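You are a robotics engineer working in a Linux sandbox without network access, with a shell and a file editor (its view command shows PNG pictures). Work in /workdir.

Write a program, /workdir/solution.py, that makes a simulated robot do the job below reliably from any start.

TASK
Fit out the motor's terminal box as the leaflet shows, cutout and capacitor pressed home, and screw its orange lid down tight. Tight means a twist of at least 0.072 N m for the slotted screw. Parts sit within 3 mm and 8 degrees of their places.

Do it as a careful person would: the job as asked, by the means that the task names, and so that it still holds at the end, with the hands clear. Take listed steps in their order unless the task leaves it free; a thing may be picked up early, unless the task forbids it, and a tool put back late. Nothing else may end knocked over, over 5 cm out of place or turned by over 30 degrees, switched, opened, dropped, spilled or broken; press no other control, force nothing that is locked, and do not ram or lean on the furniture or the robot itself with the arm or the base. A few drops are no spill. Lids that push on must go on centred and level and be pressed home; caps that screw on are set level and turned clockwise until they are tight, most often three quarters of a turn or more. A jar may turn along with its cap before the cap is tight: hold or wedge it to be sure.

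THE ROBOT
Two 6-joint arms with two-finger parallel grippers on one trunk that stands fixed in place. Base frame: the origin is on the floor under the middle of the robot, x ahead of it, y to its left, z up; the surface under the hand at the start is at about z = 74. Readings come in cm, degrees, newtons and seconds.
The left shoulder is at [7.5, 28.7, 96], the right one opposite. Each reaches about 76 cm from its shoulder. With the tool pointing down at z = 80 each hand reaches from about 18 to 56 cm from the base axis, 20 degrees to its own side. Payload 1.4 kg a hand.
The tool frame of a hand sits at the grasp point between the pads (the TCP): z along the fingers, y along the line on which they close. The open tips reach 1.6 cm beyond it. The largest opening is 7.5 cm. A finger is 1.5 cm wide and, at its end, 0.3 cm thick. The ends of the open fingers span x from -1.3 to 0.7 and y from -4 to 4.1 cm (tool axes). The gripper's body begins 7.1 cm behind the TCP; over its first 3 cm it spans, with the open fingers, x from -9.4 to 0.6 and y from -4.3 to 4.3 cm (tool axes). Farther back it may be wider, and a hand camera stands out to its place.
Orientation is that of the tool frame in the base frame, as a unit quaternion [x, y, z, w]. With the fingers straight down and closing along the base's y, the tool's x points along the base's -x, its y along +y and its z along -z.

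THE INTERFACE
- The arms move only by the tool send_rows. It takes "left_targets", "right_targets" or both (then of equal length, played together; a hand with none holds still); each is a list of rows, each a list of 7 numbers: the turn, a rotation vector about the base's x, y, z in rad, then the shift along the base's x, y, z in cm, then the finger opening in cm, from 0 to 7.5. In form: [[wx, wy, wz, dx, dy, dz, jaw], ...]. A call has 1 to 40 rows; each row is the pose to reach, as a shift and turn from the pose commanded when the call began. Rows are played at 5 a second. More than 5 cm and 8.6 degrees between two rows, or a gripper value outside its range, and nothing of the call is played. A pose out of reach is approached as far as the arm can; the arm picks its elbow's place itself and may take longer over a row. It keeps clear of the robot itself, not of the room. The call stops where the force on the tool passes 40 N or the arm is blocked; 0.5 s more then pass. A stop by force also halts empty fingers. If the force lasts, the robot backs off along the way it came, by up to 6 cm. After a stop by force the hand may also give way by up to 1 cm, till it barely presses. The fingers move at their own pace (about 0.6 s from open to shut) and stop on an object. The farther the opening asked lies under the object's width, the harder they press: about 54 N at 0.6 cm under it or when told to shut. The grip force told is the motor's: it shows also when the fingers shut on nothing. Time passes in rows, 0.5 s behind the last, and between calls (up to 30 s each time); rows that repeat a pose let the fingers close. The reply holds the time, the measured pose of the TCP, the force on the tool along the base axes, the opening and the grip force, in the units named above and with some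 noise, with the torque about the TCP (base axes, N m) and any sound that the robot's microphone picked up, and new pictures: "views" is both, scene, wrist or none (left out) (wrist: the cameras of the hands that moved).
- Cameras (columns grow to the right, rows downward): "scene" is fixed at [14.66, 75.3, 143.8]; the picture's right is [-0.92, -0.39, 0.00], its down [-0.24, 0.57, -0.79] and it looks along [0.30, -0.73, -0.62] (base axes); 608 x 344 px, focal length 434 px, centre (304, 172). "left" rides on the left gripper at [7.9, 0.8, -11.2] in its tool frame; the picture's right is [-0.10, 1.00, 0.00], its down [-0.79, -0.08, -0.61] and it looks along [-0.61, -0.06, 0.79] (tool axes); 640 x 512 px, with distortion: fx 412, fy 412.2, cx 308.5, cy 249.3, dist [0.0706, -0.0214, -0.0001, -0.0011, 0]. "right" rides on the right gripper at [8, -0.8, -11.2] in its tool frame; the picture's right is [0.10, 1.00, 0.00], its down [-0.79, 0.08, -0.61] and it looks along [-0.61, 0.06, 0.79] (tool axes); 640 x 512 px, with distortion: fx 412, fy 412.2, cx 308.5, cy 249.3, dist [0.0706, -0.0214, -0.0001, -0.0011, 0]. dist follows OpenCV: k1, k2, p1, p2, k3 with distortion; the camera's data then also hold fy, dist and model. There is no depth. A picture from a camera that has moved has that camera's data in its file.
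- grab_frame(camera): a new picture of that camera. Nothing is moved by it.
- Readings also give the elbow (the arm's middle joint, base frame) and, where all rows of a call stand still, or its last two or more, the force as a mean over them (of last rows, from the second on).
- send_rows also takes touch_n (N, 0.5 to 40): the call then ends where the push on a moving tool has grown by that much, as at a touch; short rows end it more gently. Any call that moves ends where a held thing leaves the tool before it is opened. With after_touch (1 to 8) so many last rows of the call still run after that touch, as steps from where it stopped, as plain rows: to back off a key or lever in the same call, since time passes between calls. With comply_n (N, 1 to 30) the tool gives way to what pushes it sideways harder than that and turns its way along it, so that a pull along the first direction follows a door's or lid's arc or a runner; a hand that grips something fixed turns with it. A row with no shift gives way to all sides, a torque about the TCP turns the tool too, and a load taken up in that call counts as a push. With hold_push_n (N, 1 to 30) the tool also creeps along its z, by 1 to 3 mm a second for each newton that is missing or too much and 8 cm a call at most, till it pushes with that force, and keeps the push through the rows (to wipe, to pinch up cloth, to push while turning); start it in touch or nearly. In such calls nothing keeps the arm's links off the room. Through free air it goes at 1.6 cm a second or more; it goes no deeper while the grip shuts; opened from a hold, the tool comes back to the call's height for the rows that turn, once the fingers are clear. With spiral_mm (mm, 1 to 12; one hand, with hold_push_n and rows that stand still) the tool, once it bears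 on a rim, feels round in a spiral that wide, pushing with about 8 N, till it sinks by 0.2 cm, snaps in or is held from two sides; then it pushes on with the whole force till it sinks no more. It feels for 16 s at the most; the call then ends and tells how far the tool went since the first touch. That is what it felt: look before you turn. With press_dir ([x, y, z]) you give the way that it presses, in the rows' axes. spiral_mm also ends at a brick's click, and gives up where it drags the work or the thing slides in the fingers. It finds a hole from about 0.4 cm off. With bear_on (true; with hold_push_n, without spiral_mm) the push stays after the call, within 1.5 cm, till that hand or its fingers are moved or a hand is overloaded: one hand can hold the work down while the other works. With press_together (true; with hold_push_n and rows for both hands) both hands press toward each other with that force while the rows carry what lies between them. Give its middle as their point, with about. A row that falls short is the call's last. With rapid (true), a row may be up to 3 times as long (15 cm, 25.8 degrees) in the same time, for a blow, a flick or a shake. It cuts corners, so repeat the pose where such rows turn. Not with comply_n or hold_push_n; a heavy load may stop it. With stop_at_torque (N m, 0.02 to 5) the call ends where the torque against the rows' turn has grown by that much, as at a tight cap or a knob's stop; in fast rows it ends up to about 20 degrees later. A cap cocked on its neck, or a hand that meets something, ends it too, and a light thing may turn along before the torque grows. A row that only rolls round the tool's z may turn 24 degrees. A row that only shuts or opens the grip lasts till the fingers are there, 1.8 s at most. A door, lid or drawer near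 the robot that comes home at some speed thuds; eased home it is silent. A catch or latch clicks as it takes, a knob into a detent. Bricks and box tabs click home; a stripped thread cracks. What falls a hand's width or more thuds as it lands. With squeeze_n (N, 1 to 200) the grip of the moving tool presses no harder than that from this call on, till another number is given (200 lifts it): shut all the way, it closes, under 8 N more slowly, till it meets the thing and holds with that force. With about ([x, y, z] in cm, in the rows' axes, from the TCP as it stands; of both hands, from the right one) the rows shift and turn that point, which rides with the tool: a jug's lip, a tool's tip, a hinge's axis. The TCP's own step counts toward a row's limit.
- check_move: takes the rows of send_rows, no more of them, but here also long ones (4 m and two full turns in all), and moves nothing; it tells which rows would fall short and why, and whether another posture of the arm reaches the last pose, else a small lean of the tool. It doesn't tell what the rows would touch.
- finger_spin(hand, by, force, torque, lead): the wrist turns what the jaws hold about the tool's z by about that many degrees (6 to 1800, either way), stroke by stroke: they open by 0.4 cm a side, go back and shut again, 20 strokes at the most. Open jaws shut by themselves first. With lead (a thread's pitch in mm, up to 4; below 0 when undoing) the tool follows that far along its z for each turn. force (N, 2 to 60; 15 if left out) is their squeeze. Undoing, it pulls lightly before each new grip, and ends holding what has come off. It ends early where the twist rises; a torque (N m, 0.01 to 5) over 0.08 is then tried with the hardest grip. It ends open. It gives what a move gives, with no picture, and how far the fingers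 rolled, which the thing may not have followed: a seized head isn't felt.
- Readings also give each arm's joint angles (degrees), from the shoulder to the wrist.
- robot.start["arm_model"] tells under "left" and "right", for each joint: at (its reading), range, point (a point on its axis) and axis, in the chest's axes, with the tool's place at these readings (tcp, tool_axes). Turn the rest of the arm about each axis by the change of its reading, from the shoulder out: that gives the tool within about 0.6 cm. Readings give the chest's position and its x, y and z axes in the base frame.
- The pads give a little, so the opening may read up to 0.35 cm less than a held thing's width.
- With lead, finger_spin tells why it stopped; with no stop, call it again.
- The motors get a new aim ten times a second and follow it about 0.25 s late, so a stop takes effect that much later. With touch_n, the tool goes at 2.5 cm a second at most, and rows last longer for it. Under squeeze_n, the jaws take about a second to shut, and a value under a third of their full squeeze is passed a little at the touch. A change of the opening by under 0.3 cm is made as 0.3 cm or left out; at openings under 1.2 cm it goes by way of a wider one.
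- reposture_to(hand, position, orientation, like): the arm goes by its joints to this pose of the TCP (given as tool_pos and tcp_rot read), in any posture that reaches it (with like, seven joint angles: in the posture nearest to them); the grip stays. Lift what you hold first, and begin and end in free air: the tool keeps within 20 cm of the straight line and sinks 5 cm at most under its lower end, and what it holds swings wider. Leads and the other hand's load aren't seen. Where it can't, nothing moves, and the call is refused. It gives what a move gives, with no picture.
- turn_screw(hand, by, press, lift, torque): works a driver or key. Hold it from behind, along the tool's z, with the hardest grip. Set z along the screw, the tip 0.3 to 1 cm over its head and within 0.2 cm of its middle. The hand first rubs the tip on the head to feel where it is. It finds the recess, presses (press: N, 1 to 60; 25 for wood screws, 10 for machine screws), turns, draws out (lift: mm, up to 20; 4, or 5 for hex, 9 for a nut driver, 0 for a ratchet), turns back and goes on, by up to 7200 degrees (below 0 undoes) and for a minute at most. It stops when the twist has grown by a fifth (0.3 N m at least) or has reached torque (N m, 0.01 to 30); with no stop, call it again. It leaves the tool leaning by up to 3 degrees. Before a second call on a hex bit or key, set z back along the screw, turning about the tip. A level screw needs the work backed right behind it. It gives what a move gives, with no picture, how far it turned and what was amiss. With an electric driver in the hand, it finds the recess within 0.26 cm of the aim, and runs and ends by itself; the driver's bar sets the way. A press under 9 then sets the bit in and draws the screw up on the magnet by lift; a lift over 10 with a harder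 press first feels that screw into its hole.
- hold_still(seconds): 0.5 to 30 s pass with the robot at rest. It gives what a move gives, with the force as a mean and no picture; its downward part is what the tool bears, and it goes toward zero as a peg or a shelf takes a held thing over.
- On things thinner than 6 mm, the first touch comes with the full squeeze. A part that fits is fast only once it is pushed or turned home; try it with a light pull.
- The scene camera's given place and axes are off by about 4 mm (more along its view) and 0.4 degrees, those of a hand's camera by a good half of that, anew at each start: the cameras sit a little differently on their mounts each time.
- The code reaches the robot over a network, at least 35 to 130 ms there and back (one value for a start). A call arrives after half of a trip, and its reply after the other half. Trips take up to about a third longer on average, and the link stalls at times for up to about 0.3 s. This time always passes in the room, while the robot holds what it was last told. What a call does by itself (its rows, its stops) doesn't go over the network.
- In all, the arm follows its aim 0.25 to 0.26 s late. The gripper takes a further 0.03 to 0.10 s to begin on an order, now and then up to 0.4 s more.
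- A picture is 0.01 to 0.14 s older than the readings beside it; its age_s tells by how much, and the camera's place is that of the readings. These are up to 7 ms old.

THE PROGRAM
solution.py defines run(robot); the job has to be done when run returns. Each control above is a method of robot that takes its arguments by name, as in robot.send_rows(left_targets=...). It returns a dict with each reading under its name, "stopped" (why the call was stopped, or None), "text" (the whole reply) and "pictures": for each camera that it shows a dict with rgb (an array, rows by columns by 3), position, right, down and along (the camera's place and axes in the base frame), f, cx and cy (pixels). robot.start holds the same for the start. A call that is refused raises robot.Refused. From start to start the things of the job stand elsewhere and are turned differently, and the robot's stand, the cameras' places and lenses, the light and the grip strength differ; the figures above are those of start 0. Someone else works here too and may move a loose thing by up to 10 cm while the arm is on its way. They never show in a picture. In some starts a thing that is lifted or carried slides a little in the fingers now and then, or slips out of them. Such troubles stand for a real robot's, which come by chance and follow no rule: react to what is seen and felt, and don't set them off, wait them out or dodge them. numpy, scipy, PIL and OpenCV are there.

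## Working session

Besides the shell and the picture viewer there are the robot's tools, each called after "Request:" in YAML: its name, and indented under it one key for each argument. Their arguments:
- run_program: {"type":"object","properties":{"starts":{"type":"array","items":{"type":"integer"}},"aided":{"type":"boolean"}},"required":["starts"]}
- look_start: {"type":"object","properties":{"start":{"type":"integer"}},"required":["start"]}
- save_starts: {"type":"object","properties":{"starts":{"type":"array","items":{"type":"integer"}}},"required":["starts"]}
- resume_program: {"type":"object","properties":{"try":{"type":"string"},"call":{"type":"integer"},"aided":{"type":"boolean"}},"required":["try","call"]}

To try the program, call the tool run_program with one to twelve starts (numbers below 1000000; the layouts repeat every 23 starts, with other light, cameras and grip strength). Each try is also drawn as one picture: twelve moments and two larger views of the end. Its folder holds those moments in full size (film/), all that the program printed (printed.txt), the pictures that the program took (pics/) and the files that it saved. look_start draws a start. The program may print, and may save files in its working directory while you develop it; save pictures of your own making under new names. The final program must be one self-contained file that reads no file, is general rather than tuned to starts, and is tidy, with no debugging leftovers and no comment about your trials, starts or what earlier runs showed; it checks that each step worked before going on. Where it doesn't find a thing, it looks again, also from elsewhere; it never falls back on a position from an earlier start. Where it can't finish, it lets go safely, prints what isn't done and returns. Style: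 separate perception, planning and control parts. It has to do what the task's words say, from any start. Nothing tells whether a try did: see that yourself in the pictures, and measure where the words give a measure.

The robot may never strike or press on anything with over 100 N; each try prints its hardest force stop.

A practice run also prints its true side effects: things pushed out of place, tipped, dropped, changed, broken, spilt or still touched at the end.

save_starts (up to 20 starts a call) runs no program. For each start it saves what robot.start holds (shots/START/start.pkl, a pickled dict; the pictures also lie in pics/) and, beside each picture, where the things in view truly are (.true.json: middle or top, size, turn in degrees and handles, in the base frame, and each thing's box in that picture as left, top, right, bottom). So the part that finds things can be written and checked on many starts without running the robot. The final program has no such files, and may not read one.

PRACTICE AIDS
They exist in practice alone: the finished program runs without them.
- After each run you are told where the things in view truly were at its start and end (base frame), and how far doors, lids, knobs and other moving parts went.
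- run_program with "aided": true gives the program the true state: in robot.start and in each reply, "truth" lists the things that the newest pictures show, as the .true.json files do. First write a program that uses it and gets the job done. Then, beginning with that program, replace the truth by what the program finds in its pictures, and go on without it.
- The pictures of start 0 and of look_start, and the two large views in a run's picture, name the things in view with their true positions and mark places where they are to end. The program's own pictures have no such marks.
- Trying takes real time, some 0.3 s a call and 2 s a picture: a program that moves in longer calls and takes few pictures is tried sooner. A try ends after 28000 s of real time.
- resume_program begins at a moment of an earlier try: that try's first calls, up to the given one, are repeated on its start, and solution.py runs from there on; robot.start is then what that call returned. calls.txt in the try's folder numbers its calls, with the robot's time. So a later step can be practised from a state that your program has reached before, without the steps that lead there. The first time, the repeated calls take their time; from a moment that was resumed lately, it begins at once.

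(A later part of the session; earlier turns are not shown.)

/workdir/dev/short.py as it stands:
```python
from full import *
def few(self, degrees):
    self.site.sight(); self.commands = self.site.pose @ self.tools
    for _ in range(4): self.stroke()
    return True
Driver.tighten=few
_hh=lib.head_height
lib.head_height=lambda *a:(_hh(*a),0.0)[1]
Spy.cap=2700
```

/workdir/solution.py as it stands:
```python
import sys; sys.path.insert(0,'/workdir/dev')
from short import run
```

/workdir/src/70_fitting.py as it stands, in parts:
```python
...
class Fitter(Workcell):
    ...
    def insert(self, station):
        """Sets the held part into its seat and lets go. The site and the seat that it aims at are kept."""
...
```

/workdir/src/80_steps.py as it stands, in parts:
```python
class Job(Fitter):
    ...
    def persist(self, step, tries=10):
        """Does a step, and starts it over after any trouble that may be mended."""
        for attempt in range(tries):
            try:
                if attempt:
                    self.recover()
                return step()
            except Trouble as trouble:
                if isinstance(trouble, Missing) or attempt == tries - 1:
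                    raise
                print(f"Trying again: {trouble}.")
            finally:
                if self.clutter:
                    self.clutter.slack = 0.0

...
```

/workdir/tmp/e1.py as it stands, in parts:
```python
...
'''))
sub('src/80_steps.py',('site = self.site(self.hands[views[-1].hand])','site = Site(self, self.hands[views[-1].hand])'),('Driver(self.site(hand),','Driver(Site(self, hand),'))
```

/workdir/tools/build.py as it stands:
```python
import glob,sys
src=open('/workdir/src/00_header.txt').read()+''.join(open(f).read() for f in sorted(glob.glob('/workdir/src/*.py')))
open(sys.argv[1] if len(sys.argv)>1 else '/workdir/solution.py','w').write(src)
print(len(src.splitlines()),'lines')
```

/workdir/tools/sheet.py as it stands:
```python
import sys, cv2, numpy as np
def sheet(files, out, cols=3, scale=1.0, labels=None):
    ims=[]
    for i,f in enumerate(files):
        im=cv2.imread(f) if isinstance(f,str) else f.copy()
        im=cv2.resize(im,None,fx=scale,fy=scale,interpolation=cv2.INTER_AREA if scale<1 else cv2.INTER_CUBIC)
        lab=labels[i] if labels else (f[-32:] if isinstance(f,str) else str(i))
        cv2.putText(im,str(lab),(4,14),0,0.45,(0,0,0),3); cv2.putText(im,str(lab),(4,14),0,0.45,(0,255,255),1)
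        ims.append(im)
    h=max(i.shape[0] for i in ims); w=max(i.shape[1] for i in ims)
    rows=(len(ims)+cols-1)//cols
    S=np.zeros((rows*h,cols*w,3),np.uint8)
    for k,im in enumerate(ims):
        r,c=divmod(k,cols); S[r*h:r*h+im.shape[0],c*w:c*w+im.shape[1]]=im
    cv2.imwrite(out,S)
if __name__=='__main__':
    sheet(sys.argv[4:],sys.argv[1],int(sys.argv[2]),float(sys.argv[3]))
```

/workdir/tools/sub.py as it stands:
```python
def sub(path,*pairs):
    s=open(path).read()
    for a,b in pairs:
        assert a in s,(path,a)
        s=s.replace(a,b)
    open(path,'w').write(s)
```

```bash
cd /workdir && cat src/50_control.py src/60_job.py
```

```text
# ======================================================================================
# Control of one arm. Poses and postures are true ones: the readings corrected by the calibration.
# ======================================================================================

PLAY, STRAIGHTEST_ELBOW = np.radians([1.1, 28.0])


class Trouble(Exception):
    """A step went wrong in a way that looking again and starting over may mend."""


class Stopped(Trouble):
    """The robot ended a call early."""


class Missing(Trouble):
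    """A part was not found, or something else is wrong that starting over will not mend."""


class Hand:
    def __init__(self, robot, name):
        self.robot, self.name = robot, name
        self.told, self.arm, self.mount, self.wood = Arm(name), Arm(name), CAMERA_MOUNT[name], None
        self.snapped, self.anchored = False, True
        self.take(robot.start)
        self.command, self.lead = self.read.copy(), np.zeros(6)
        self.jaw = float(np.clip(self.opening, 0, FULL_OPENING))

    def take(self, reply):
        """Fuses the rounded joint angles and the rounded tool pose of a reply."""
        name, side = self.name, 1 if self.name == "left" else -1
        angles = np.radians(reply[name + "_joint angles"])[[0, 1, 3, 4, 5, 6]]
        joints = (angles - (0, 0, 0, 0, np.pi / 2, 0)) * (-side, 1, 1, 1, side, side)
        tool = frame(Rotation.from_quat(reply[name + "_tcp_rot"]).as_matrix(), reply[name + "_tool_pos"])
        model = self.told.forward(joints)
        miss = np.r_[log_rot(tool[:3, :3] @ model[:3, :3].T), tool[:3, 3] - model[:3, 3], np.zeros(6)]
        scale = np.r_[[1e-3] * 3, [7e-3] * 3, [6e-4] * 6]
        rows = np.vstack([self.told.jacobian(joints), np.eye(6)]) / scale[:, None]
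        self.read = joints + np.linalg.lstsq(rows, miss / scale, rcond=None)[0]
        self.opening, self.force = reply[name + "_opening"], np.array(reply[name + "_force"])
        self.reply = reply

    @property
    def posture(self):
        return self.read + self.arm.error(self.read)

    @property
    def pose(self):
        return self.arm.forward(self.posture)

    def play(self, commands, jaws, **options):
        """Plays one row for each command (joint angles as they are read)."""
        origin, tools = self.told.forward(self.command), self.told.forward(np.array(commands))
        rows = np.c_[log_rot(tools[:, :3, :3] @ origin[:3, :3].T), tools[:, :3, 3] - origin[:3, 3], jaws]
        try:
            self.take(self.robot.send_rows(**{self.name + "_targets": rows.tolist()}, **options))
        except self.robot.Refused as refusal:
            raise Stopped(f"a move was refused ({refusal})") from refusal
        self.command, self.jaw = commands[-1], jaws[-1]
        self.snapped |= "snap" in self.reply["text"] or "click" in self.reply["text"]
        if self.reply["stopped"] or "out of reach" in self.reply["text"]:
            reason = self.reply["stopped"] or f"a pose was out of the {self.name} arm's reach"
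            self.anchor()
            raise Stopped(reason)

    def anchor(self):
        """Commands the pose that is read. Rows count from the commanded pose, which a stop leaves unknown."""
        self.command, self.lead, self.anchored = self.read.copy(), np.zeros(6), False
        tool = self.told.forward(self.command)
        pose = {"position": tool[:3, 3].tolist(), "orientation": Rotation.from_matrix(tool[:3, :3]).as_quat().tolist()}
        with contextlib.suppress(self.robot.Refused):
            self.take(self.robot.reposture_to(hand=self.name, like=list(self.reply[self.name + "_joint angles"]), **pose))
            self.anchored = not self.reply["stopped"]

    def send(self, commands, pace=1.0, **options):
        """Goes through commands, split into rows of a length that the robot takes. The elbow is kept bent, as a
        stretched arm neither keeps its course nor reads forces well."""
        rows, last = [], self.command
        for command in commands:
            command = command + max(STRAIGHTEST_ELBOW - command[2], 0) * np.array([0, -0.5, 1, -0.5, 0, 0])
            probe = self.told.forward(last + (command - last) * np.linspace(0, 1, 9)[:, None])
            length = np.linalg.norm(np.diff(probe[:, :3, 3], axis=0), axis=1).max() * 8 / 3.5
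            turn = max(angle_between(probe[:-1], probe[1:]).max() * 8 / 8.0, np.degrees(np.abs(command - last).max()) / 9.0)
            count = int(max(length, turn) / pace) + 1
            rows += [last + (command - last) * k / count for k in range(1, count + 1)]
            last = command
        for first in range(0, len(rows), 20):
            self.play(rows[first : first + 20], [self.jaw] * len(rows[first : first + 20]), **options)

    def rest(self, rows=2):
        self.send([self.command] * rows)

    def follow(self, postures, pace=1.0, **options):
        self.send([q - self.arm.error(q - self.arm.offsets) + self.lead for q in postures], pace, **options)

    def reach(self, pose, pace=0.5, **options):
        """Goes straight to a pose."""
        here = self.pose
        turn, way = log_rot(pose[:3, :3] @ here[:3, :3].T), pose[:3, 3] - here[:3, 3]
        count = int(max(np.linalg.norm(way) / 3.0, np.degrees(np.linalg.norm(turn)) / 6.0) / pace) + 1
        shares = np.arange(1, count + 1) / count
        poses = np.array([frame(exp_rot(s * turn) @ here[:3, :3], here[:3, 3] + s * way) for s in shares])
        self.follow(self.arm.solve(poses), **options)

    def settle(self, pose, tolerance=(0.08, 0.08, 0.2), tries=4, point=(0, 0, TIP_Z)):
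        """Goes to a pose in free air and corrects the command till the arm has come to rest close to it."""
        goal = self.arm.solve(pose)
        for _ in range(tries):
            self.reach(pose)
            miss = (apply(pose, [point]) - apply(self.pose, [point]))[0]
            if np.all(np.abs(miss) < tolerance) and angle_between(pose, self.pose) < 1.0:
                return True
            self.lead = np.clip(self.lead + 0.7 * (goal - self.posture), -0.08, 0.08)
        return False

    def dip(self, pose, high, low):
        """Rises to one height over a pose and comes straight down to another. Every joint comes in from the same
        side each time, so that friction and play shift the landing by the same amount."""
        line = self.arm.solve(np.array([shift(z=z) @ pose for z in np.linspace(high, low, int((high - low) / 0.25) + 2)]))
        way = (line[0] - line[-1]) / (high - low)
        aside = np.where(way > 0, 1, -1) * np.maximum(PLAY - 0.7 * np.abs(way), 0) * (1, 0.3, 0, 0, 1, 1)
        self.lead = np.zeros(6)
        self.follow([line[0], line[0] + aside, line[0] + aside, line[0] + 0.3 * aside, line[0], *line, line[-1]])

    def land(self, pose, high, low, tries=6):
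        """Dips over a pose till the readings say that the tool is right above it; returns the pose commanded."""
        command = pose
        for count in range(tries):
            self.dip(command, high, low)
            miss = twist(inverse(self.pose) @ shift(z=low) @ pose)
            if np.linalg.norm(miss * (6, 6, 6, 1, 1, 0.4)) < 0.05 + 0.015 * count:
                break
            command = command @ from_twist(miss / (1 + 0.3 * count))
        return command

    def bear(self, pose, point, newtons, rows=2):
        """Pushes straight down at a point: each joint is commanded on by as much as it gives under that load."""
        posture = self.arm.solve(pose)
        self.follow([posture + self.arm.give(posture, point, newtons)] * rows, 0.5)

    def ease(self):
        """Takes back whatever the arm presses with."""
        self.lead = np.zeros(6)
        self.follow([self.posture], 0.5)

    def set_jaw(self, opening, squeeze=200):
        self.jaw = float(np.clip(opening, 0, FULL_OPENING))
        self.send([self.command], squeeze_n=squeeze)

    def look(self):
        view = View(self.robot.grab_frame(camera=self.name)["pictures"][self.name])
        view.read = self.told.solve(view.pose @ inverse(CAMERA_MOUNT[self.name]))
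        view.hand, view.opening = self.name, self.opening
        return self.place(view)

    def place(self, view):
        """Gives one of this hand's views the camera pose that the present calibration implies."""
        view.tool = self.arm.forward(view.read + self.arm.error(view.read))
        view.pose, view.wood = view.tool @ self.mount, self.wood
        view.blind = view.paint(finger_shape(view.opening, np.vstack([FINGER, FINGER_ROOT[1:]])), view.tool, 3)
        view.blind[BODY_ROW:] = True
        return view


# ======================================================================================
# The job.
# ======================================================================================

PARKED = {"left": np.radians([50, -25, 105, 70, 0, 0]), "right": np.radians([-50, -25, 105, 70, 0, 0])}
ABOVE_ALL = TABLE_Z + 22
HARDEST_PRESS, TIGHT_TORQUE, STROKE_PRESS = 37, 0.12, 0.25


class Workcell:
    """The two arms and all that is known about the bench; moves the arms through free air and looks."""

    def __init__(self, robot):
        self.robot, self.rng = robot, np.random.default_rng(0)
        self.hands = {name: Hand(robot, name) for name in HANDS}
        self.usable, self.out = list(self.hands.values()), list(self.hands.values())
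        self.box, self.clutter, self.scene = None, None, None
        self.loose, self.placed, self.views, self.sightings = [], [], [], {}
        self.load, self.lost, self.lid_slip, self.astray = None, [], 0.0, False

    def space(self, hand, without=None, planned=True):
        """The room for a hand, with the other arm parked or, if not planned ahead, where it is."""
        other = next(h for h in self.hands.values() if h is not hand)
        things = arm_obstacles(other.arm, PARKED[other.name] if planned else other.posture, FULL_OPENING)
        if self.box is not None:
            things += motor_obstacles(self.box, self.clutter.slack / 2 if self.clutter else 0)
        if self.clutter is None:
            return Space(hand.arm, things, ABOVE_ALL)
        things += [o for part, seat in self.placed for o in part_obstacles(part, self.box @ seat)]
        things += [o for thing in self.loose if thing is not without for o in part_obstacles(thing.part, thing.pose)]
        return Space(hand.arm, things + [self.clutter])

    def drive(self, hand, posture):
        if not hand.anchored:
            hand.anchor()
        balls = hand_balls(hand.name, max(hand.jaw, hand.opening))
        if self.load and self.load.hand is hand:
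            balls = np.vstack([balls, carried_balls(self.load.part, self.load.grip)])
        path = plan_path(self.space(hand, planned=False), hand.posture, posture, balls, self.rng)
        if path is None:
            raise Trouble(f"no free path for the {hand.name} arm")
        hand.lead = np.zeros(6)
        hand.follow([*path, posture, posture, posture])

    def park(self, hand):
        if hand in self.out:
            self.drive(hand, PARKED[hand.name])
            self.out.remove(hand)

    def travel(self, hand, posture):
        """Moves a hand to a posture, with the other one out of the way."""
        for other in [h for h in self.out if h is not hand]:
            self.park(other)
        self.out = [hand]
        self.drive(hand, posture)

    def visit(self, hand, postures):
        """Takes a picture from each of the postures that can be reached."""
        hand.jaw, views = FULL_OPENING, []
        for posture in tour(postures, hand.posture):
            try:
                self.travel(hand, posture)
            except Trouble:
                continue
            views.append(hand.look())
        return views

    def view_box(self, hand, count):
        space, middle = self.space(hand), self.box[:3, 3] - Z
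        for distances in ((21, 32), (30, 45)):
            postures, cost = viewpoints(space, middle, distances, self.rng, 55, keep=1500)
            if len(postures) > 10:
                break
        used = [view.read for view, fit in self.sightings.items() if fit and view.hand == hand.name]
        self.views += self.visit(hand, spread_out(postures, cost, count, used))

    def calibrate(self):
        """Fits both arms' models and the box's pose to all pictures so far."""
        for hand in self.hands.values():
            own = [view for view in self.views if view.hand == hand.name]
            if len(own) > 2:
                hand.mount = find_mount(own[-12:])
        for view in self.views:
            if view not in self.sightings:
                fit = sight_box(self.hands[view.hand].place(view))
                self.sightings[view] = fit and Fit(inverse(view.pose) @ fit.pose, fit.information)
        seen = {view: fit for view, fit in self.sightings.items() if fit}
        if not seen:
            raise Trouble("the terminal box is not where it was seen")
        poses = np.array([view.pose @ fit.pose for view, fit in seen.items()])
        apart = np.linalg.norm(poses[:, None, :3, 3] - poses[:, :3, 3], axis=2) + angle_between(poses[:, None], poses) / 3
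        middle = int(apart.sum(1).argmin())
        seen = dict(item for item, near in zip(seen.items(), apart[middle] < 12) if near)
        self.box = frame(rz(heading(poses[middle, :3, 0])), (*poses[middle, :2, 3], RIM_Z))
        rows = [(view.hand, view.read, self.hands[view.hand].mount @ fit.pose, fit) for view, fit in seen.items()]
        arms, self.box, misses = calibrate(rows, self.box)
        for hand in self.hands.values():
            hand.arm = arms[hand.name]
            hand.wood = wood_colour([view for view in self.views if view.hand == hand.name], self.box)
        for view in self.views:
            self.hands[view.hand].place(view)
        good = [row[0] for row, miss in zip(rows, misses) if miss < 6]
        self.usable = [hand for hand in self.hands.values() if good.count(hand.name) > 1]
        return misses

    def find_box(self):
        """Looks for the box with the scene camera and, if that doesn't show it, with the hands' cameras."""
        self.scene = View(self.robot.grab_frame(camera="scene")["pictures"]["scene"])
        score, pose = max((search_box(v) for v in (self.scene, View(self.robot.start["pictures"]["scene"]))), key=first)
        for bearing in (0, -35, 35, -70, 70):
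            for hand in self.hands.values():
                if score > 0.45:
                    self.box = pose
                    return
                self.views += self.visit(hand, [np.radians([bearing, -15, 85, 70, 0, 0])])
                score, pose = search_box(self.views[-1])
        raise Trouble("the terminal box was not found")

    def follow_box(self, seen):
        """Takes over a sighting of the box that differs by more than the calibration's errors: it was pushed."""
        self.astray = False
        if abs(wrap(heading(seen[:3, 0]) - heading(self.box[:3, 0]))) > 1.5 or np.linalg.norm((seen - self.box)[:2, 3]) > 1.1:
            self.box = frame(rz(heading(seen[:3, 0])), (*seen[:2, 3], RIM_Z))

    def bench_points(self, spacing=4.0, radius=44.0):
        steps = np.arange(-radius, radius + 1, spacing)
        points = np.array([(x, y, 0) for x in steps for y in steps if np.hypot(x, y) < radius])
        points += (*self.box[:2, 3], TABLE_Z)
        reach = np.min([np.linalg.norm(points[:, :2] - base[:2], axis=1) for base in ARM_BASE.values()], 0)
        return points[(reach < 78) & (points[:, 0] > -15)]

    def lenses(self):
        return {view.hand: view for view in self.views if view.opening > FULL_OPENING - 0.5}

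    def survey(self):
        for hand in self.hands.values():
            self.park(hand)
        self.find_box()
        for hand in self.hands.values():
            self.view_box(hand, 5)
        self.calibrate()
        spaces = [self.space(hand) for hand in self.usable]
        sweep = plan_sweep(spaces, self.lenses(), self.views, self.bench_points(), self.box, self.rng)
        for hand in sorted(self.usable, key=lambda h: h not in self.out):
            self.views += self.visit(hand, sweep[hand.name])
        self.calibrate()

    def map_bench(self, wanted):
        self.clutter, self.loose = Clutter(self.box), []
        self.take_stock(self.study(self.views), wanted)

    def study(self, views):
        """Enters pictures into the map, and returns the groups of spots that they show."""
        spots = []
        for view in views:
            self.clutter.carve(view)
            spots += find_spots(view, self.box)
        self.clutter.rebuild()
        return group_spots([spot for spot in spots if self.clutter.on_top(spot.place)])

    def take_stock(self, groups, wanted):
        found = assign([g for g in groups if not any(thing.shows_as(g[0]) for thing in self.loose)], wanted, self.box)
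        for thing in found:
            self.clutter.explained[thing] = self.clutter.footprint(thing.part.shape, thing.pose)
        self.clutter.rebuild()
        self.loose += found
        return found

    def look_at(self, place, distance, earlier=(), along=None, steepest=50.0, show=None):
        """A picture of a place from a side unlike those of earlier ones. If possible it is taken along a level
        direction, either way, and shows some given points past the fingers."""

        def judge(lens, cameras):
            sights = unit(place - cameras[:, :3, 3])
            cost = sum(3 * np.exp(-8 * np.sum((sights - unit(place - view.pose[:3, 3])) ** 2, 1)) for view in earlier)
            if along is not None:
                cost -= 8 * np.minimum(np.abs(sights @ along), 0.9 * np.sin(np.radians(steepest)))
            if show is not None:
                cost += 8 * np.mean(~lens.sees(lens.lens(apply(inverse(cameras), show)), 10), 1)
            return cost

        for distances in ((distance, 1.3 * distance), (1.3 * distance, 2 * distance), (2 * distance, 2 * distance + 20)):
            options = []
            for hand in self.usable:
                own = functools.partial(judge, self.lenses()[hand.name])
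                postures, cost = viewpoints(self.space(hand), place, distances, self.rng, steepest, own)
                cost += 0.01 * np.linalg.norm((postures - hand.posture) * JOINT_REACH, axis=1) + 0.4 * (hand not in self.out)
                options += [(cost[k], hand, postures[k]) for k in np.argsort(cost)[:2]]
            for _, hand, posture in sorted(options, key=first):
                seen = self.visit(hand, [posture])
                if seen:
                    return seen[0]
        raise Trouble(f"no view of {np.round(place[:2])} can be had")

    def inspect(self, thing):
        """Looks at a loose part from close by till it is clear how it lies; returns whether it is still there."""
        part, views, spots, seen = thing.part, [], [], None
        if thing.on_box():
            return True
        for _ in range(4):
            along = thing.pose[:3, 1] if part is CAPACITOR else None
            views.append(self.look_at(thing.pose[:3, 3], max(17, 3.2 * part.radius), views, along))
            spots += [g[0] for g in self.study(views[-1:]) if thing.shows_as(g[0])]
            seen = spots and recognise(sorted(spots, key=lambda spot: -spot.clearness), part, self.box)
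            if seen and seen.score > 0.6 and seen.lead > (0.1 if part is CAPACITOR else 0.03):
                break
            if not seen and len(views) > 1:
                break
        if not seen or seen.score < 0.55:
            self.lose(thing)
            return False
        thing.rest, thing.pose = seen.rest, seen.pose
        return True

    def lose(self, thing):
        self.loose.remove(thing)
        self.lost.append(thing.pose[:3, 3])
        self.clutter.explained.pop(thing, None)
        self.clutter.rebuild()

    def search(self, part):
        """Looks for a part around the place where something was lost, and then all over the bench."""
        views = []
        while self.lost:
            place = np.array([*self.lost.pop()[:2], TABLE_Z])
            for _ in range(3):
                with contextlib.suppress(Trouble):
                    views.append(self.look_at(place, 28, views))
                if self.take_stock(self.study(views), [part]):
                    return
        sweep = plan_sweep([self.space(h) for h in self.usable], self.lenses(), views, self.bench_points(), self.box, self.rng)
        for hand in sorted(self.usable, key=lambda h: h not in self.out):
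            views += self.visit(hand, sweep[hand.name])
        self.take_stock(self.study(views), [part])

    def locate(self, part):
        """A loose part of this kind that has just been seen from close by."""
        for searches in range(4):
            if searches:
                self.search(part)
            for thing in sorted((t for t in self.loose if t.part is part), key=lambda t: -t.score):
                if self.inspect(thing):
                    return thing
        raise Missing(f"no {part.name} was found")
```

```bash
cd /workdir && python - <<'E'
import sys; sys.path.insert(0,'tools')
from sub import sub
sub('src/80_steps.py',("""        except Trouble as trouble:
            print(f"Could not {name}: {trouble}.")""","""        except Exception as trouble:
            print(f"Could not {name}: {trouble}.")"""),
("""            except Trouble as trouble:
                print(f"While withdrawing: {trouble}.")""","""            except Exception as trouble:
                print(f"While withdrawing: {trouble}.")"""))
E
python tools/build.py && python -c "import ast;ast.parse(open('solution.py').read())" && python -m pyflakes solution.py 2>/dev/null; cat src/00_header.txt
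```

```text
2975 lines
"""Fits out a motor's terminal box as its leaflet shows, and screws the lid down.

The terminal block goes onto its pegs, the thermal cutout into its socket, the capacitor into its clips and the
grommet into the notch; then the lid is set on and its four screws are turned tight with the fingertips.

The file has five parts: geometry, models of the things, perception, planning, and control with the job's steps.
"""
```

Request:
run_program:
  starts: [68,70,73,76]

```text
start 68: the program ran to its end; ended at 371 s after 132 calls; force stops 0; side effects: none; picture: runs/068_start68/film.png
truly, at the start (base frame, cm): terminal block middle [43.9, -11.1, 74.7], turned -20.0 degrees; cable grommet middle [53.3, -11.6, 74.9], turned 101.0 degrees; hooded box lid middle [28.4, -50.5, 75.7], turned 144.0 degrees; thermal cutout middle [36.7, -26.1, 74.9], turned -82.0 degrees; run capacitor middle [59.0, -4.7, 75.5], turned -169.0 degrees; slotted screw middle [38.2, -58.8, 74.4], turned 141.0 degrees; slotted screw middle [24.7, -27.0, 74.3], turned 79.0 degrees; slotted screw middle [28.6, -38.2, 74.3], turned -151.0 degrees; slotted screw middle [46.5, -46.6, 74.4], turned 169.0 degrees; open pump motor middle [42.1, -36.3, 81.3], turned -135.0 degrees; cross screwdriver middle [15.7, -73.0, 84.8], turned -152.0 degrees; blue wound pole middle [8.6, -65.1, 76.8], turned -45.0 degrees
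truly, at the end (base frame, cm): terminal block middle [42.2, -32.0, 87.1], turned -135.0 degrees; cable grommet middle [53.3, -11.6, 74.9], turned 101.0 degrees; hooded box lid middle [28.4, -50.5, 75.7], turned 144.0 degrees; thermal cutout middle [30.2, -30.4, 74.8], turned -108.0 degrees; run capacitor middle [59.0, -4.7, 75.5], turned -169.0 degrees; slotted screw middle [38.2, -58.8, 74.4], turned 141.0 degrees; slotted screw middle [46.5, -46.6, 74.4], turned 169.0 degrees; cross screwdriver middle [15.7, -73.0, 84.8], turned -152.0 degrees; blue wound pole middle [3.6, -60.2, 76.8], turned -45.0 degrees; open pump motor middle [42.1, -36.3, 81.3], turned -135.0 degrees
Could not fit the thermal cutout: the thermal cutout lies where it cannot be gripped.
Not done: fit the thermal cutout; fit the capacitor; fit the grommet; put the lid on; set screw 1; set screw 2; set screw 3; set screw 4; tighten the screw in hole 1; tighten the screw in hole 4; tighten the screw in hole 2; tighten the screw in hole 3.

start 70: the program ran to its end; ended at 2963 s after 1350 calls; force stops 0; side effects: none; picture: runs/068_start70/film.png
truly, at the start (base frame, cm): terminal block middle [44.2, 11.0, 74.7], turned 164.0 degrees; cable grommet middle [33.9, 17.0, 74.9], turned -128.0 degrees; hooded box lid middle [55.5, -29.0, 75.7], turned -15.0 degrees; thermal cutout middle [41.8, 15.8, 74.9], turned 120.0 degrees; run capacitor middle [54.6, 12.2, 75.5], turned 17.0 degrees; slotted screw middle [40.0, -4.2, 74.3], turned 103.0 degrees; slotted screw middle [34.6, 3.1, 74.3], turned 158.0 degrees; slotted screw middle [30.1, -29.0, 74.4], turned 37.0 degrees; slotted screw middle [30.6, -12.5, 74.3], turned -106.0 degrees; open pump motor middle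 [50.5, -5.9, 81.3], turned -90.0 degrees; flat screwdriver middle [60.0, 18.2, 85.3], turned -86.0 degrees
truly, at the end (base frame, cm): hooded box lid middle [50.5, -5.0, 89.9], turned 90.0 degrees; slotted screw middle [46.2, -10.5, 88.5], turned 168.0 degrees; slotted screw middle [54.8, -10.5, 88.5], turned -99.0 degrees; slotted screw middle [46.2, 0.5, 88.5], turned -176.0 degrees; blue wound pole middle [40.1, -50.0, 76.8], turned 0.0 degrees; yellow wound pole middle [40.1, -57.0, 76.8], turned 0.0 degrees; red wound pole middle [40.1, -64.0, 76.8], turned 0.0 degrees; blue wound pole middle [47.1, -50.0, 76.8], turned 0.0 degrees; yellow wound pole middle [47.1, -57.0, 76.8], turned 0.0 degrees; cross screwdriver middle [57.7, -50.5, 84.8], turned -107.0 degrees; red wound pole middle [47.1, -64.0, 76.8], turned 0.0 degrees
The box is fitted out and its lid is screwed down.

start 73: the program ran to its end; ended at 2823 s after 1215 calls; force stops 0; side effects: none; picture: runs/068_start73/film.png
truly, at the start (base frame, cm): terminal block middle [35.9, 6.1, 74.7], turned 180.0 degrees; cable grommet middle [33.9, -13.7, 74.9], turned -34.0 degrees; hooded box lid middle [53.6, -30.8, 75.7], turned -82.0 degrees; run capacitor middle [31.1, 30.4, 75.5], turned -16.0 degrees; slotted screw middle [33.1, -4.5, 74.3], turned -113.0 degrees; slotted screw middle [38.9, -8.4, 74.3], turned -95.0 degrees; slotted screw middle [33.6, -25.1, 74.4], turned 21.0 degrees; slotted screw middle [39.9, -4.0, 74.4], turned 22.0 degrees; open pump motor middle [50.5, -0.9, 81.3], turned -90.0 degrees; flat screwdriver middle [60.0, 23.2, 85.3], turned -86.0 degrees; blue wound pole middle [40.1, -45.0, 76.8], turned 0.0 degrees; blue wound pole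 middle [47.1, -45.0, 76.8], turned 0.0 degrees; cross screwdriver middle [57.7, -45.5, 84.8], turned -107.0 degrees
truly, at the end (base frame, cm): cable grommet middle [50.5, -6.3, 87.6], turned -90.0 degrees; hooded box lid middle [50.5, 0.0, 89.9], turned 90.0 degrees; slotted screw middle [46.2, -5.5, 88.5], turned -174.0 degrees; slotted screw middle [46.2, 5.5, 88.5], turned -174.0 degrees; slotted screw middle [54.8, -5.5, 88.5], turned -89.0 degrees; blue wound pole middle [40.1, -45.0, 76.8], turned 0.0 degrees; yellow wound pole middle [40.1, -52.0, 76.8], turned 0.0 degrees; red wound pole middle [40.1, -59.0, 76.8], turned 0.0 degrees; blue wound pole middle [47.1, -45.0, 76.8], turned 0.0 degrees; yellow wound pole middle [47.1, -52.0, 76.8], turned 0.0 degrees; red wound pole middle [47.1, -59.0, 76.8], turned 0.0 degrees; cross screwdriver middle [57.7, -45.5, 84.8], turned -107.0 degrees
The box is fitted out and its lid is screwed down.

start 76: the program ran to its end; ended at 2680 s after 1147 calls; force stops 0; side effects: none; picture: runs/068_start76/film.png
truly, at the start (base frame, cm): terminal block middle [30.6, 14.9, 74.7], turned 70.0 degrees; cable grommet middle [50.1, 32.8, 74.9], turned 165.0 degrees; hooded box lid middle [62.8, -10.1, 75.7], turned 179.0 degrees; thermal cutout middle [31.6, 22.6, 74.9], turned 141.0 degrees; run capacitor middle [37.4, 18.3, 75.5], turned 121.0 degrees; slotted screw middle [38.4, 11.5, 74.4], turned 169.0 degrees; slotted screw middle [49.9, -14.9, 74.4], turned 124.0 degrees; slotted screw middle [30.3, 2.0, 74.4], turned 146.0 degrees; slotted screw middle [33.5, 7.5, 74.3], turned 54.0 degrees; open pump motor middle [50.5, 19.1, 81.3], turned -90.0 degrees; blue wound pole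 middle [40.1, -25.0, 76.8], turned 0.0 degrees; blue wound pole middle [47.1, -25.0, 76.8], turned 0.0 degrees; yellow wound pole middle [40.1, -32.0, 76.8], turned 0.0 degrees; yellow wound pole middle [47.1, -32.0, 76.8], turned 0.0 degrees; flat screwdriver middle [60.0, 43.2, 85.3], turned -86.0 degrees; red wound pole middle [40.1, -39.0, 76.8], turned 0.0 degrees
truly, at the end (base frame, cm): cable grommet middle [50.5, 13.8, 87.6], turned 90.0 degrees; hooded box lid middle [50.5, 20.0, 89.9], turned 90.0 degrees; slotted screw middle [54.8, 14.5, 88.5], turned -124.0 degrees; red wound pole middle [40.1, -39.0, 76.8], turned 0.0 degrees; yellow wound pole middle [40.1, -32.0, 76.8], turned 0.0 degrees; red wound pole middle [47.1, -39.0, 76.8], turned 0.0 degrees; blue wound pole middle [40.1, -25.0, 76.8], turned 0.0 degrees; slot wedge middle [39.4, -70.0, 77.1], turned 0.0 degrees; flat screwdriver middle [60.0, 43.2, 85.3], turned -86.0 degrees; yellow wound pole middle [47.1, -32.0, 76.8], turned 0.0 degrees
The box is fitted out and its lid is screwed down.
```

```bash
cd /workdir && ls runs/068_start68 runs/068_start68/pics | head -80 && cat runs/068_start68/printed.txt && tail -30 runs/068_start68/calls.txt | cut -c1-200
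```

```text
runs/068_start68:
calls.txt
film
film.png
pics
printed.txt
solution.py

runs/068_start68/pics:
000_left.json
000_left.png
000_right.json
000_right.png
000_scene.json
000_scene.png
004_scene.json
004_scene.png
008_left.json
008_left.png
010_left.json
010_left.png
014_left.json
014_left.png
016_left.json
016_left.png
022_left.json
022_left.png
029_right.json
029_right.png
031_right.json
031_right.png
034_right.json
034_right.png
038_right.json
038_right.png
040_right.json
040_right.png
044_right.json
044_right.png
048_right.json
048_right.png
050_right.json
050_right.png
053_right.json
053_right.png
055_right.json
055_right.png
058_right.json
058_right.png
060_right.json
060_right.png
064_right.json
064_right.png
067_right.json
067_right.png
069_right.json
069_right.png
071_right.json
071_right.png
074_right.json
074_right.png
076_right.json
076_right.png
080_right.json
080_right.png
084_left.json
084_left.png
089_left.json
089_left.png
092_left.json
092_left.png
098_right.json
098_right.png
104_right.json
104_right.png
108_right.json
108_right.png
110_right.json
110_right.png
112_right.json
Could not fit the thermal cutout: the thermal cutout lies where it cannot be gripped.
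Not done: fit the thermal cutout; fit the capacitor; fit the grommet; put the lid on; set screw 1; set screw 2; set screw 3; set screw 4; tighten the screw in hole 1; tighten the screw in hole 4; tighten the screw in hole 2; tighten the screw in hole 3.
103 228.0 s grab_frame
104 229.5 s send_rows
105 230.5 s send_rows
106 231.5 s send_rows
107 232.2 s send_rows
108 233.2 s send_rows
109 234.6 s send_rows
110 235.6 s send_rows
111 235.7 s grab_frame
112 241.3 s send_rows
113 243.7 s send_rows
114 243.8 s grab_frame
115 247.0 s send_rows
116 247.1 s grab_frame
117 249.7 s send_rows
118 249.7 s grab_frame
119 253.4 s send_rows
120 253.5 s grab_frame
121 278.2 s send_rows
122 278.2 s grab_frame
123 306.6 s send_rows
124 306.7 s grab_frame
125 335.1 s send_rows
126 335.2 s grab_frame
127 360.6 s send_rows
128 360.8 s grab_frame
129 362.6 s send_rows
130 363.6 s send_rows
131 368.3 s send_rows
132 370.9 s send_rows
```

View /workdir/runs/068_start68/film.png

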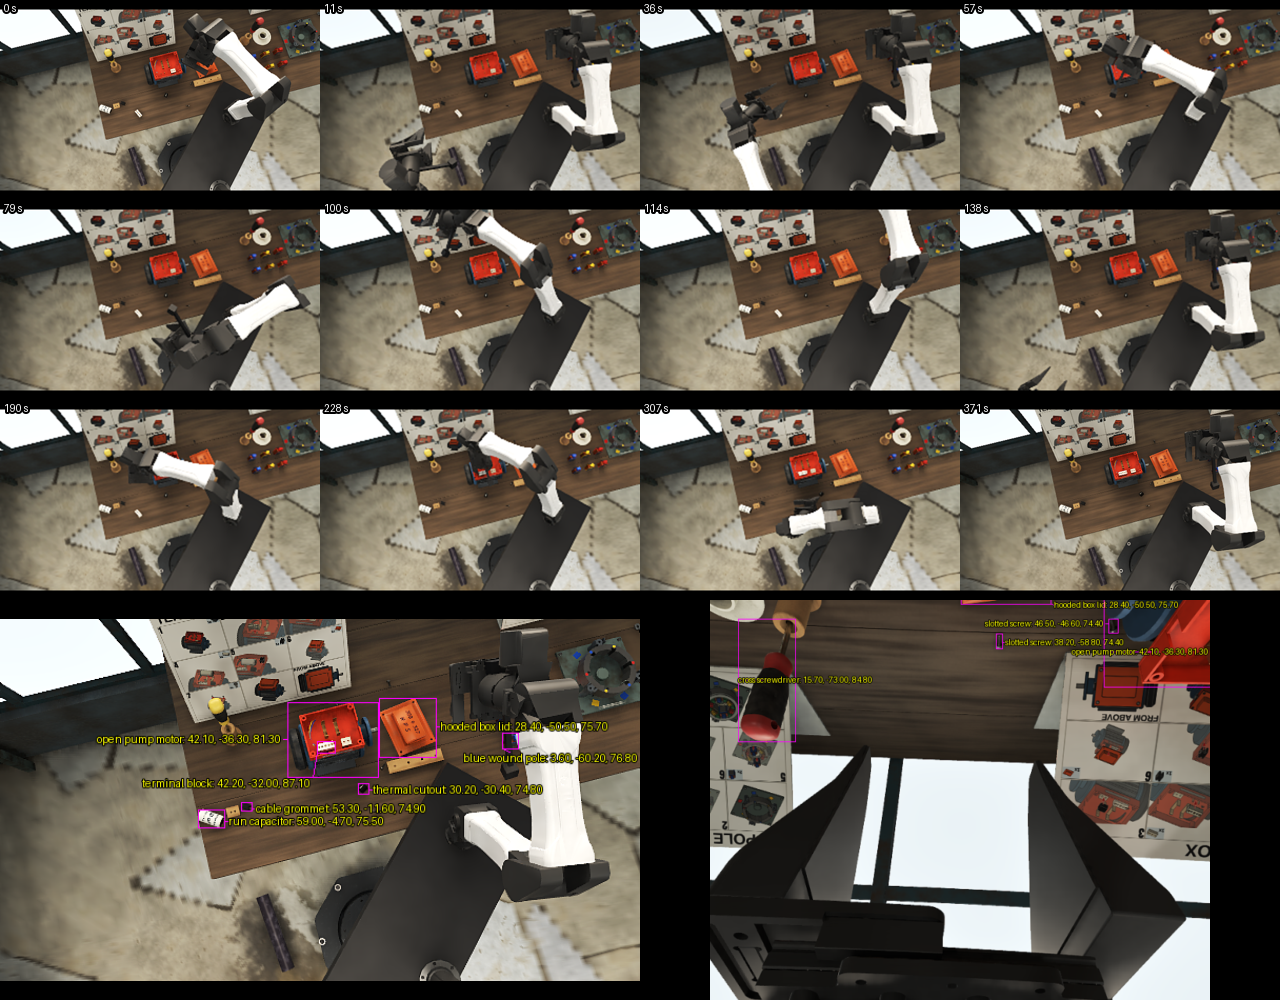

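View /workdir/runs/068_start70/film.png

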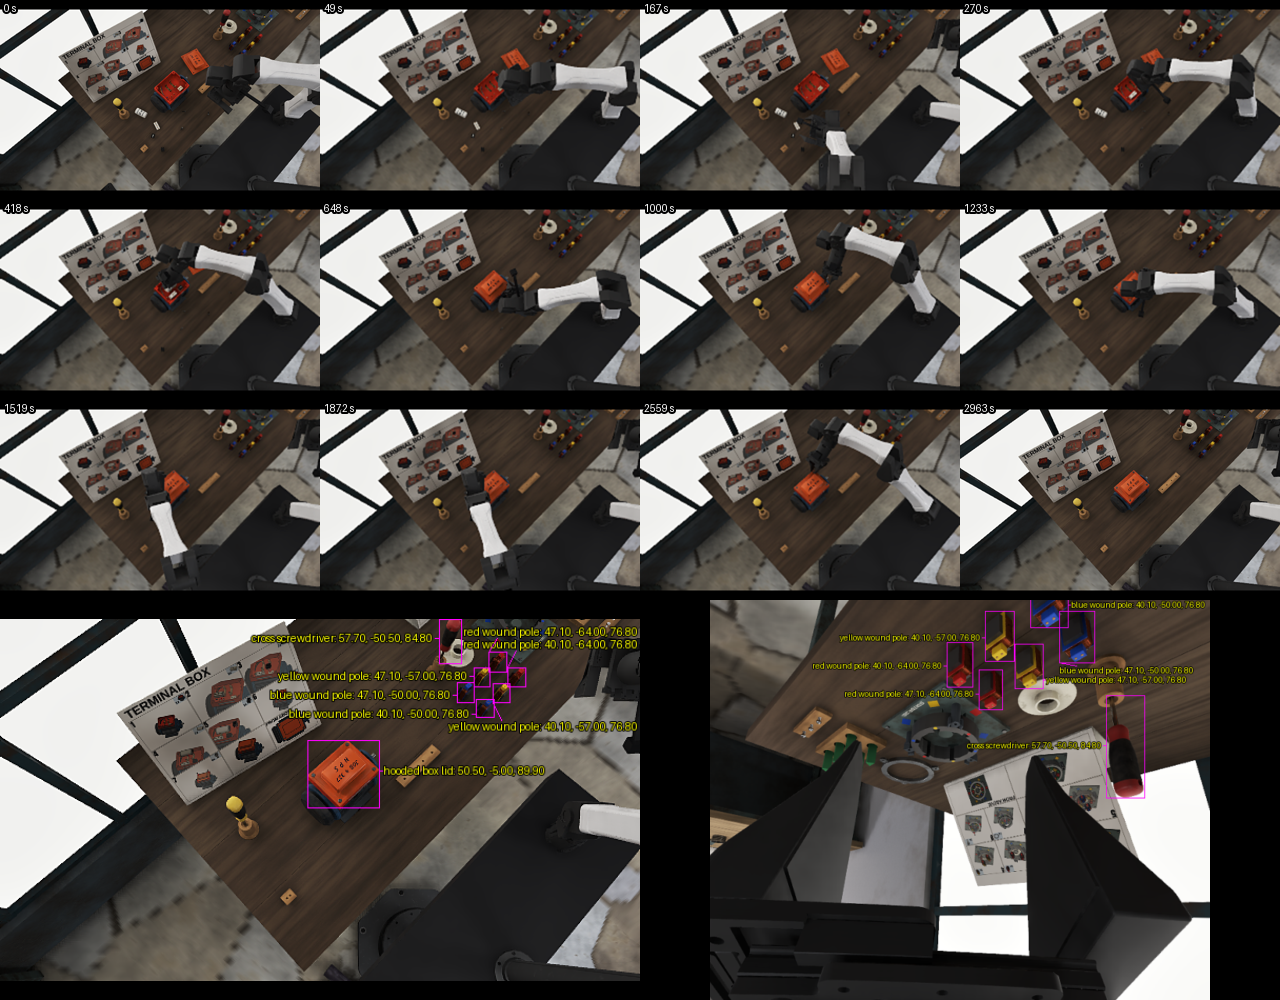

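```bash
cd /workdir && python tools/sheet.py tmp/a.png 3 0.66 runs/068_start68/pics/11[5-9]_*.png runs/068_start68/pics/12*_*t.png; ls runs/068_start68/pics | tail -22 | grep png
```

```text
121_right.png
128_right.png
136_right.png
140_right.png
142_right.png
144_right.png
146_right.png
149_right.png
152_right.png
155_right.png
158_right.png
```

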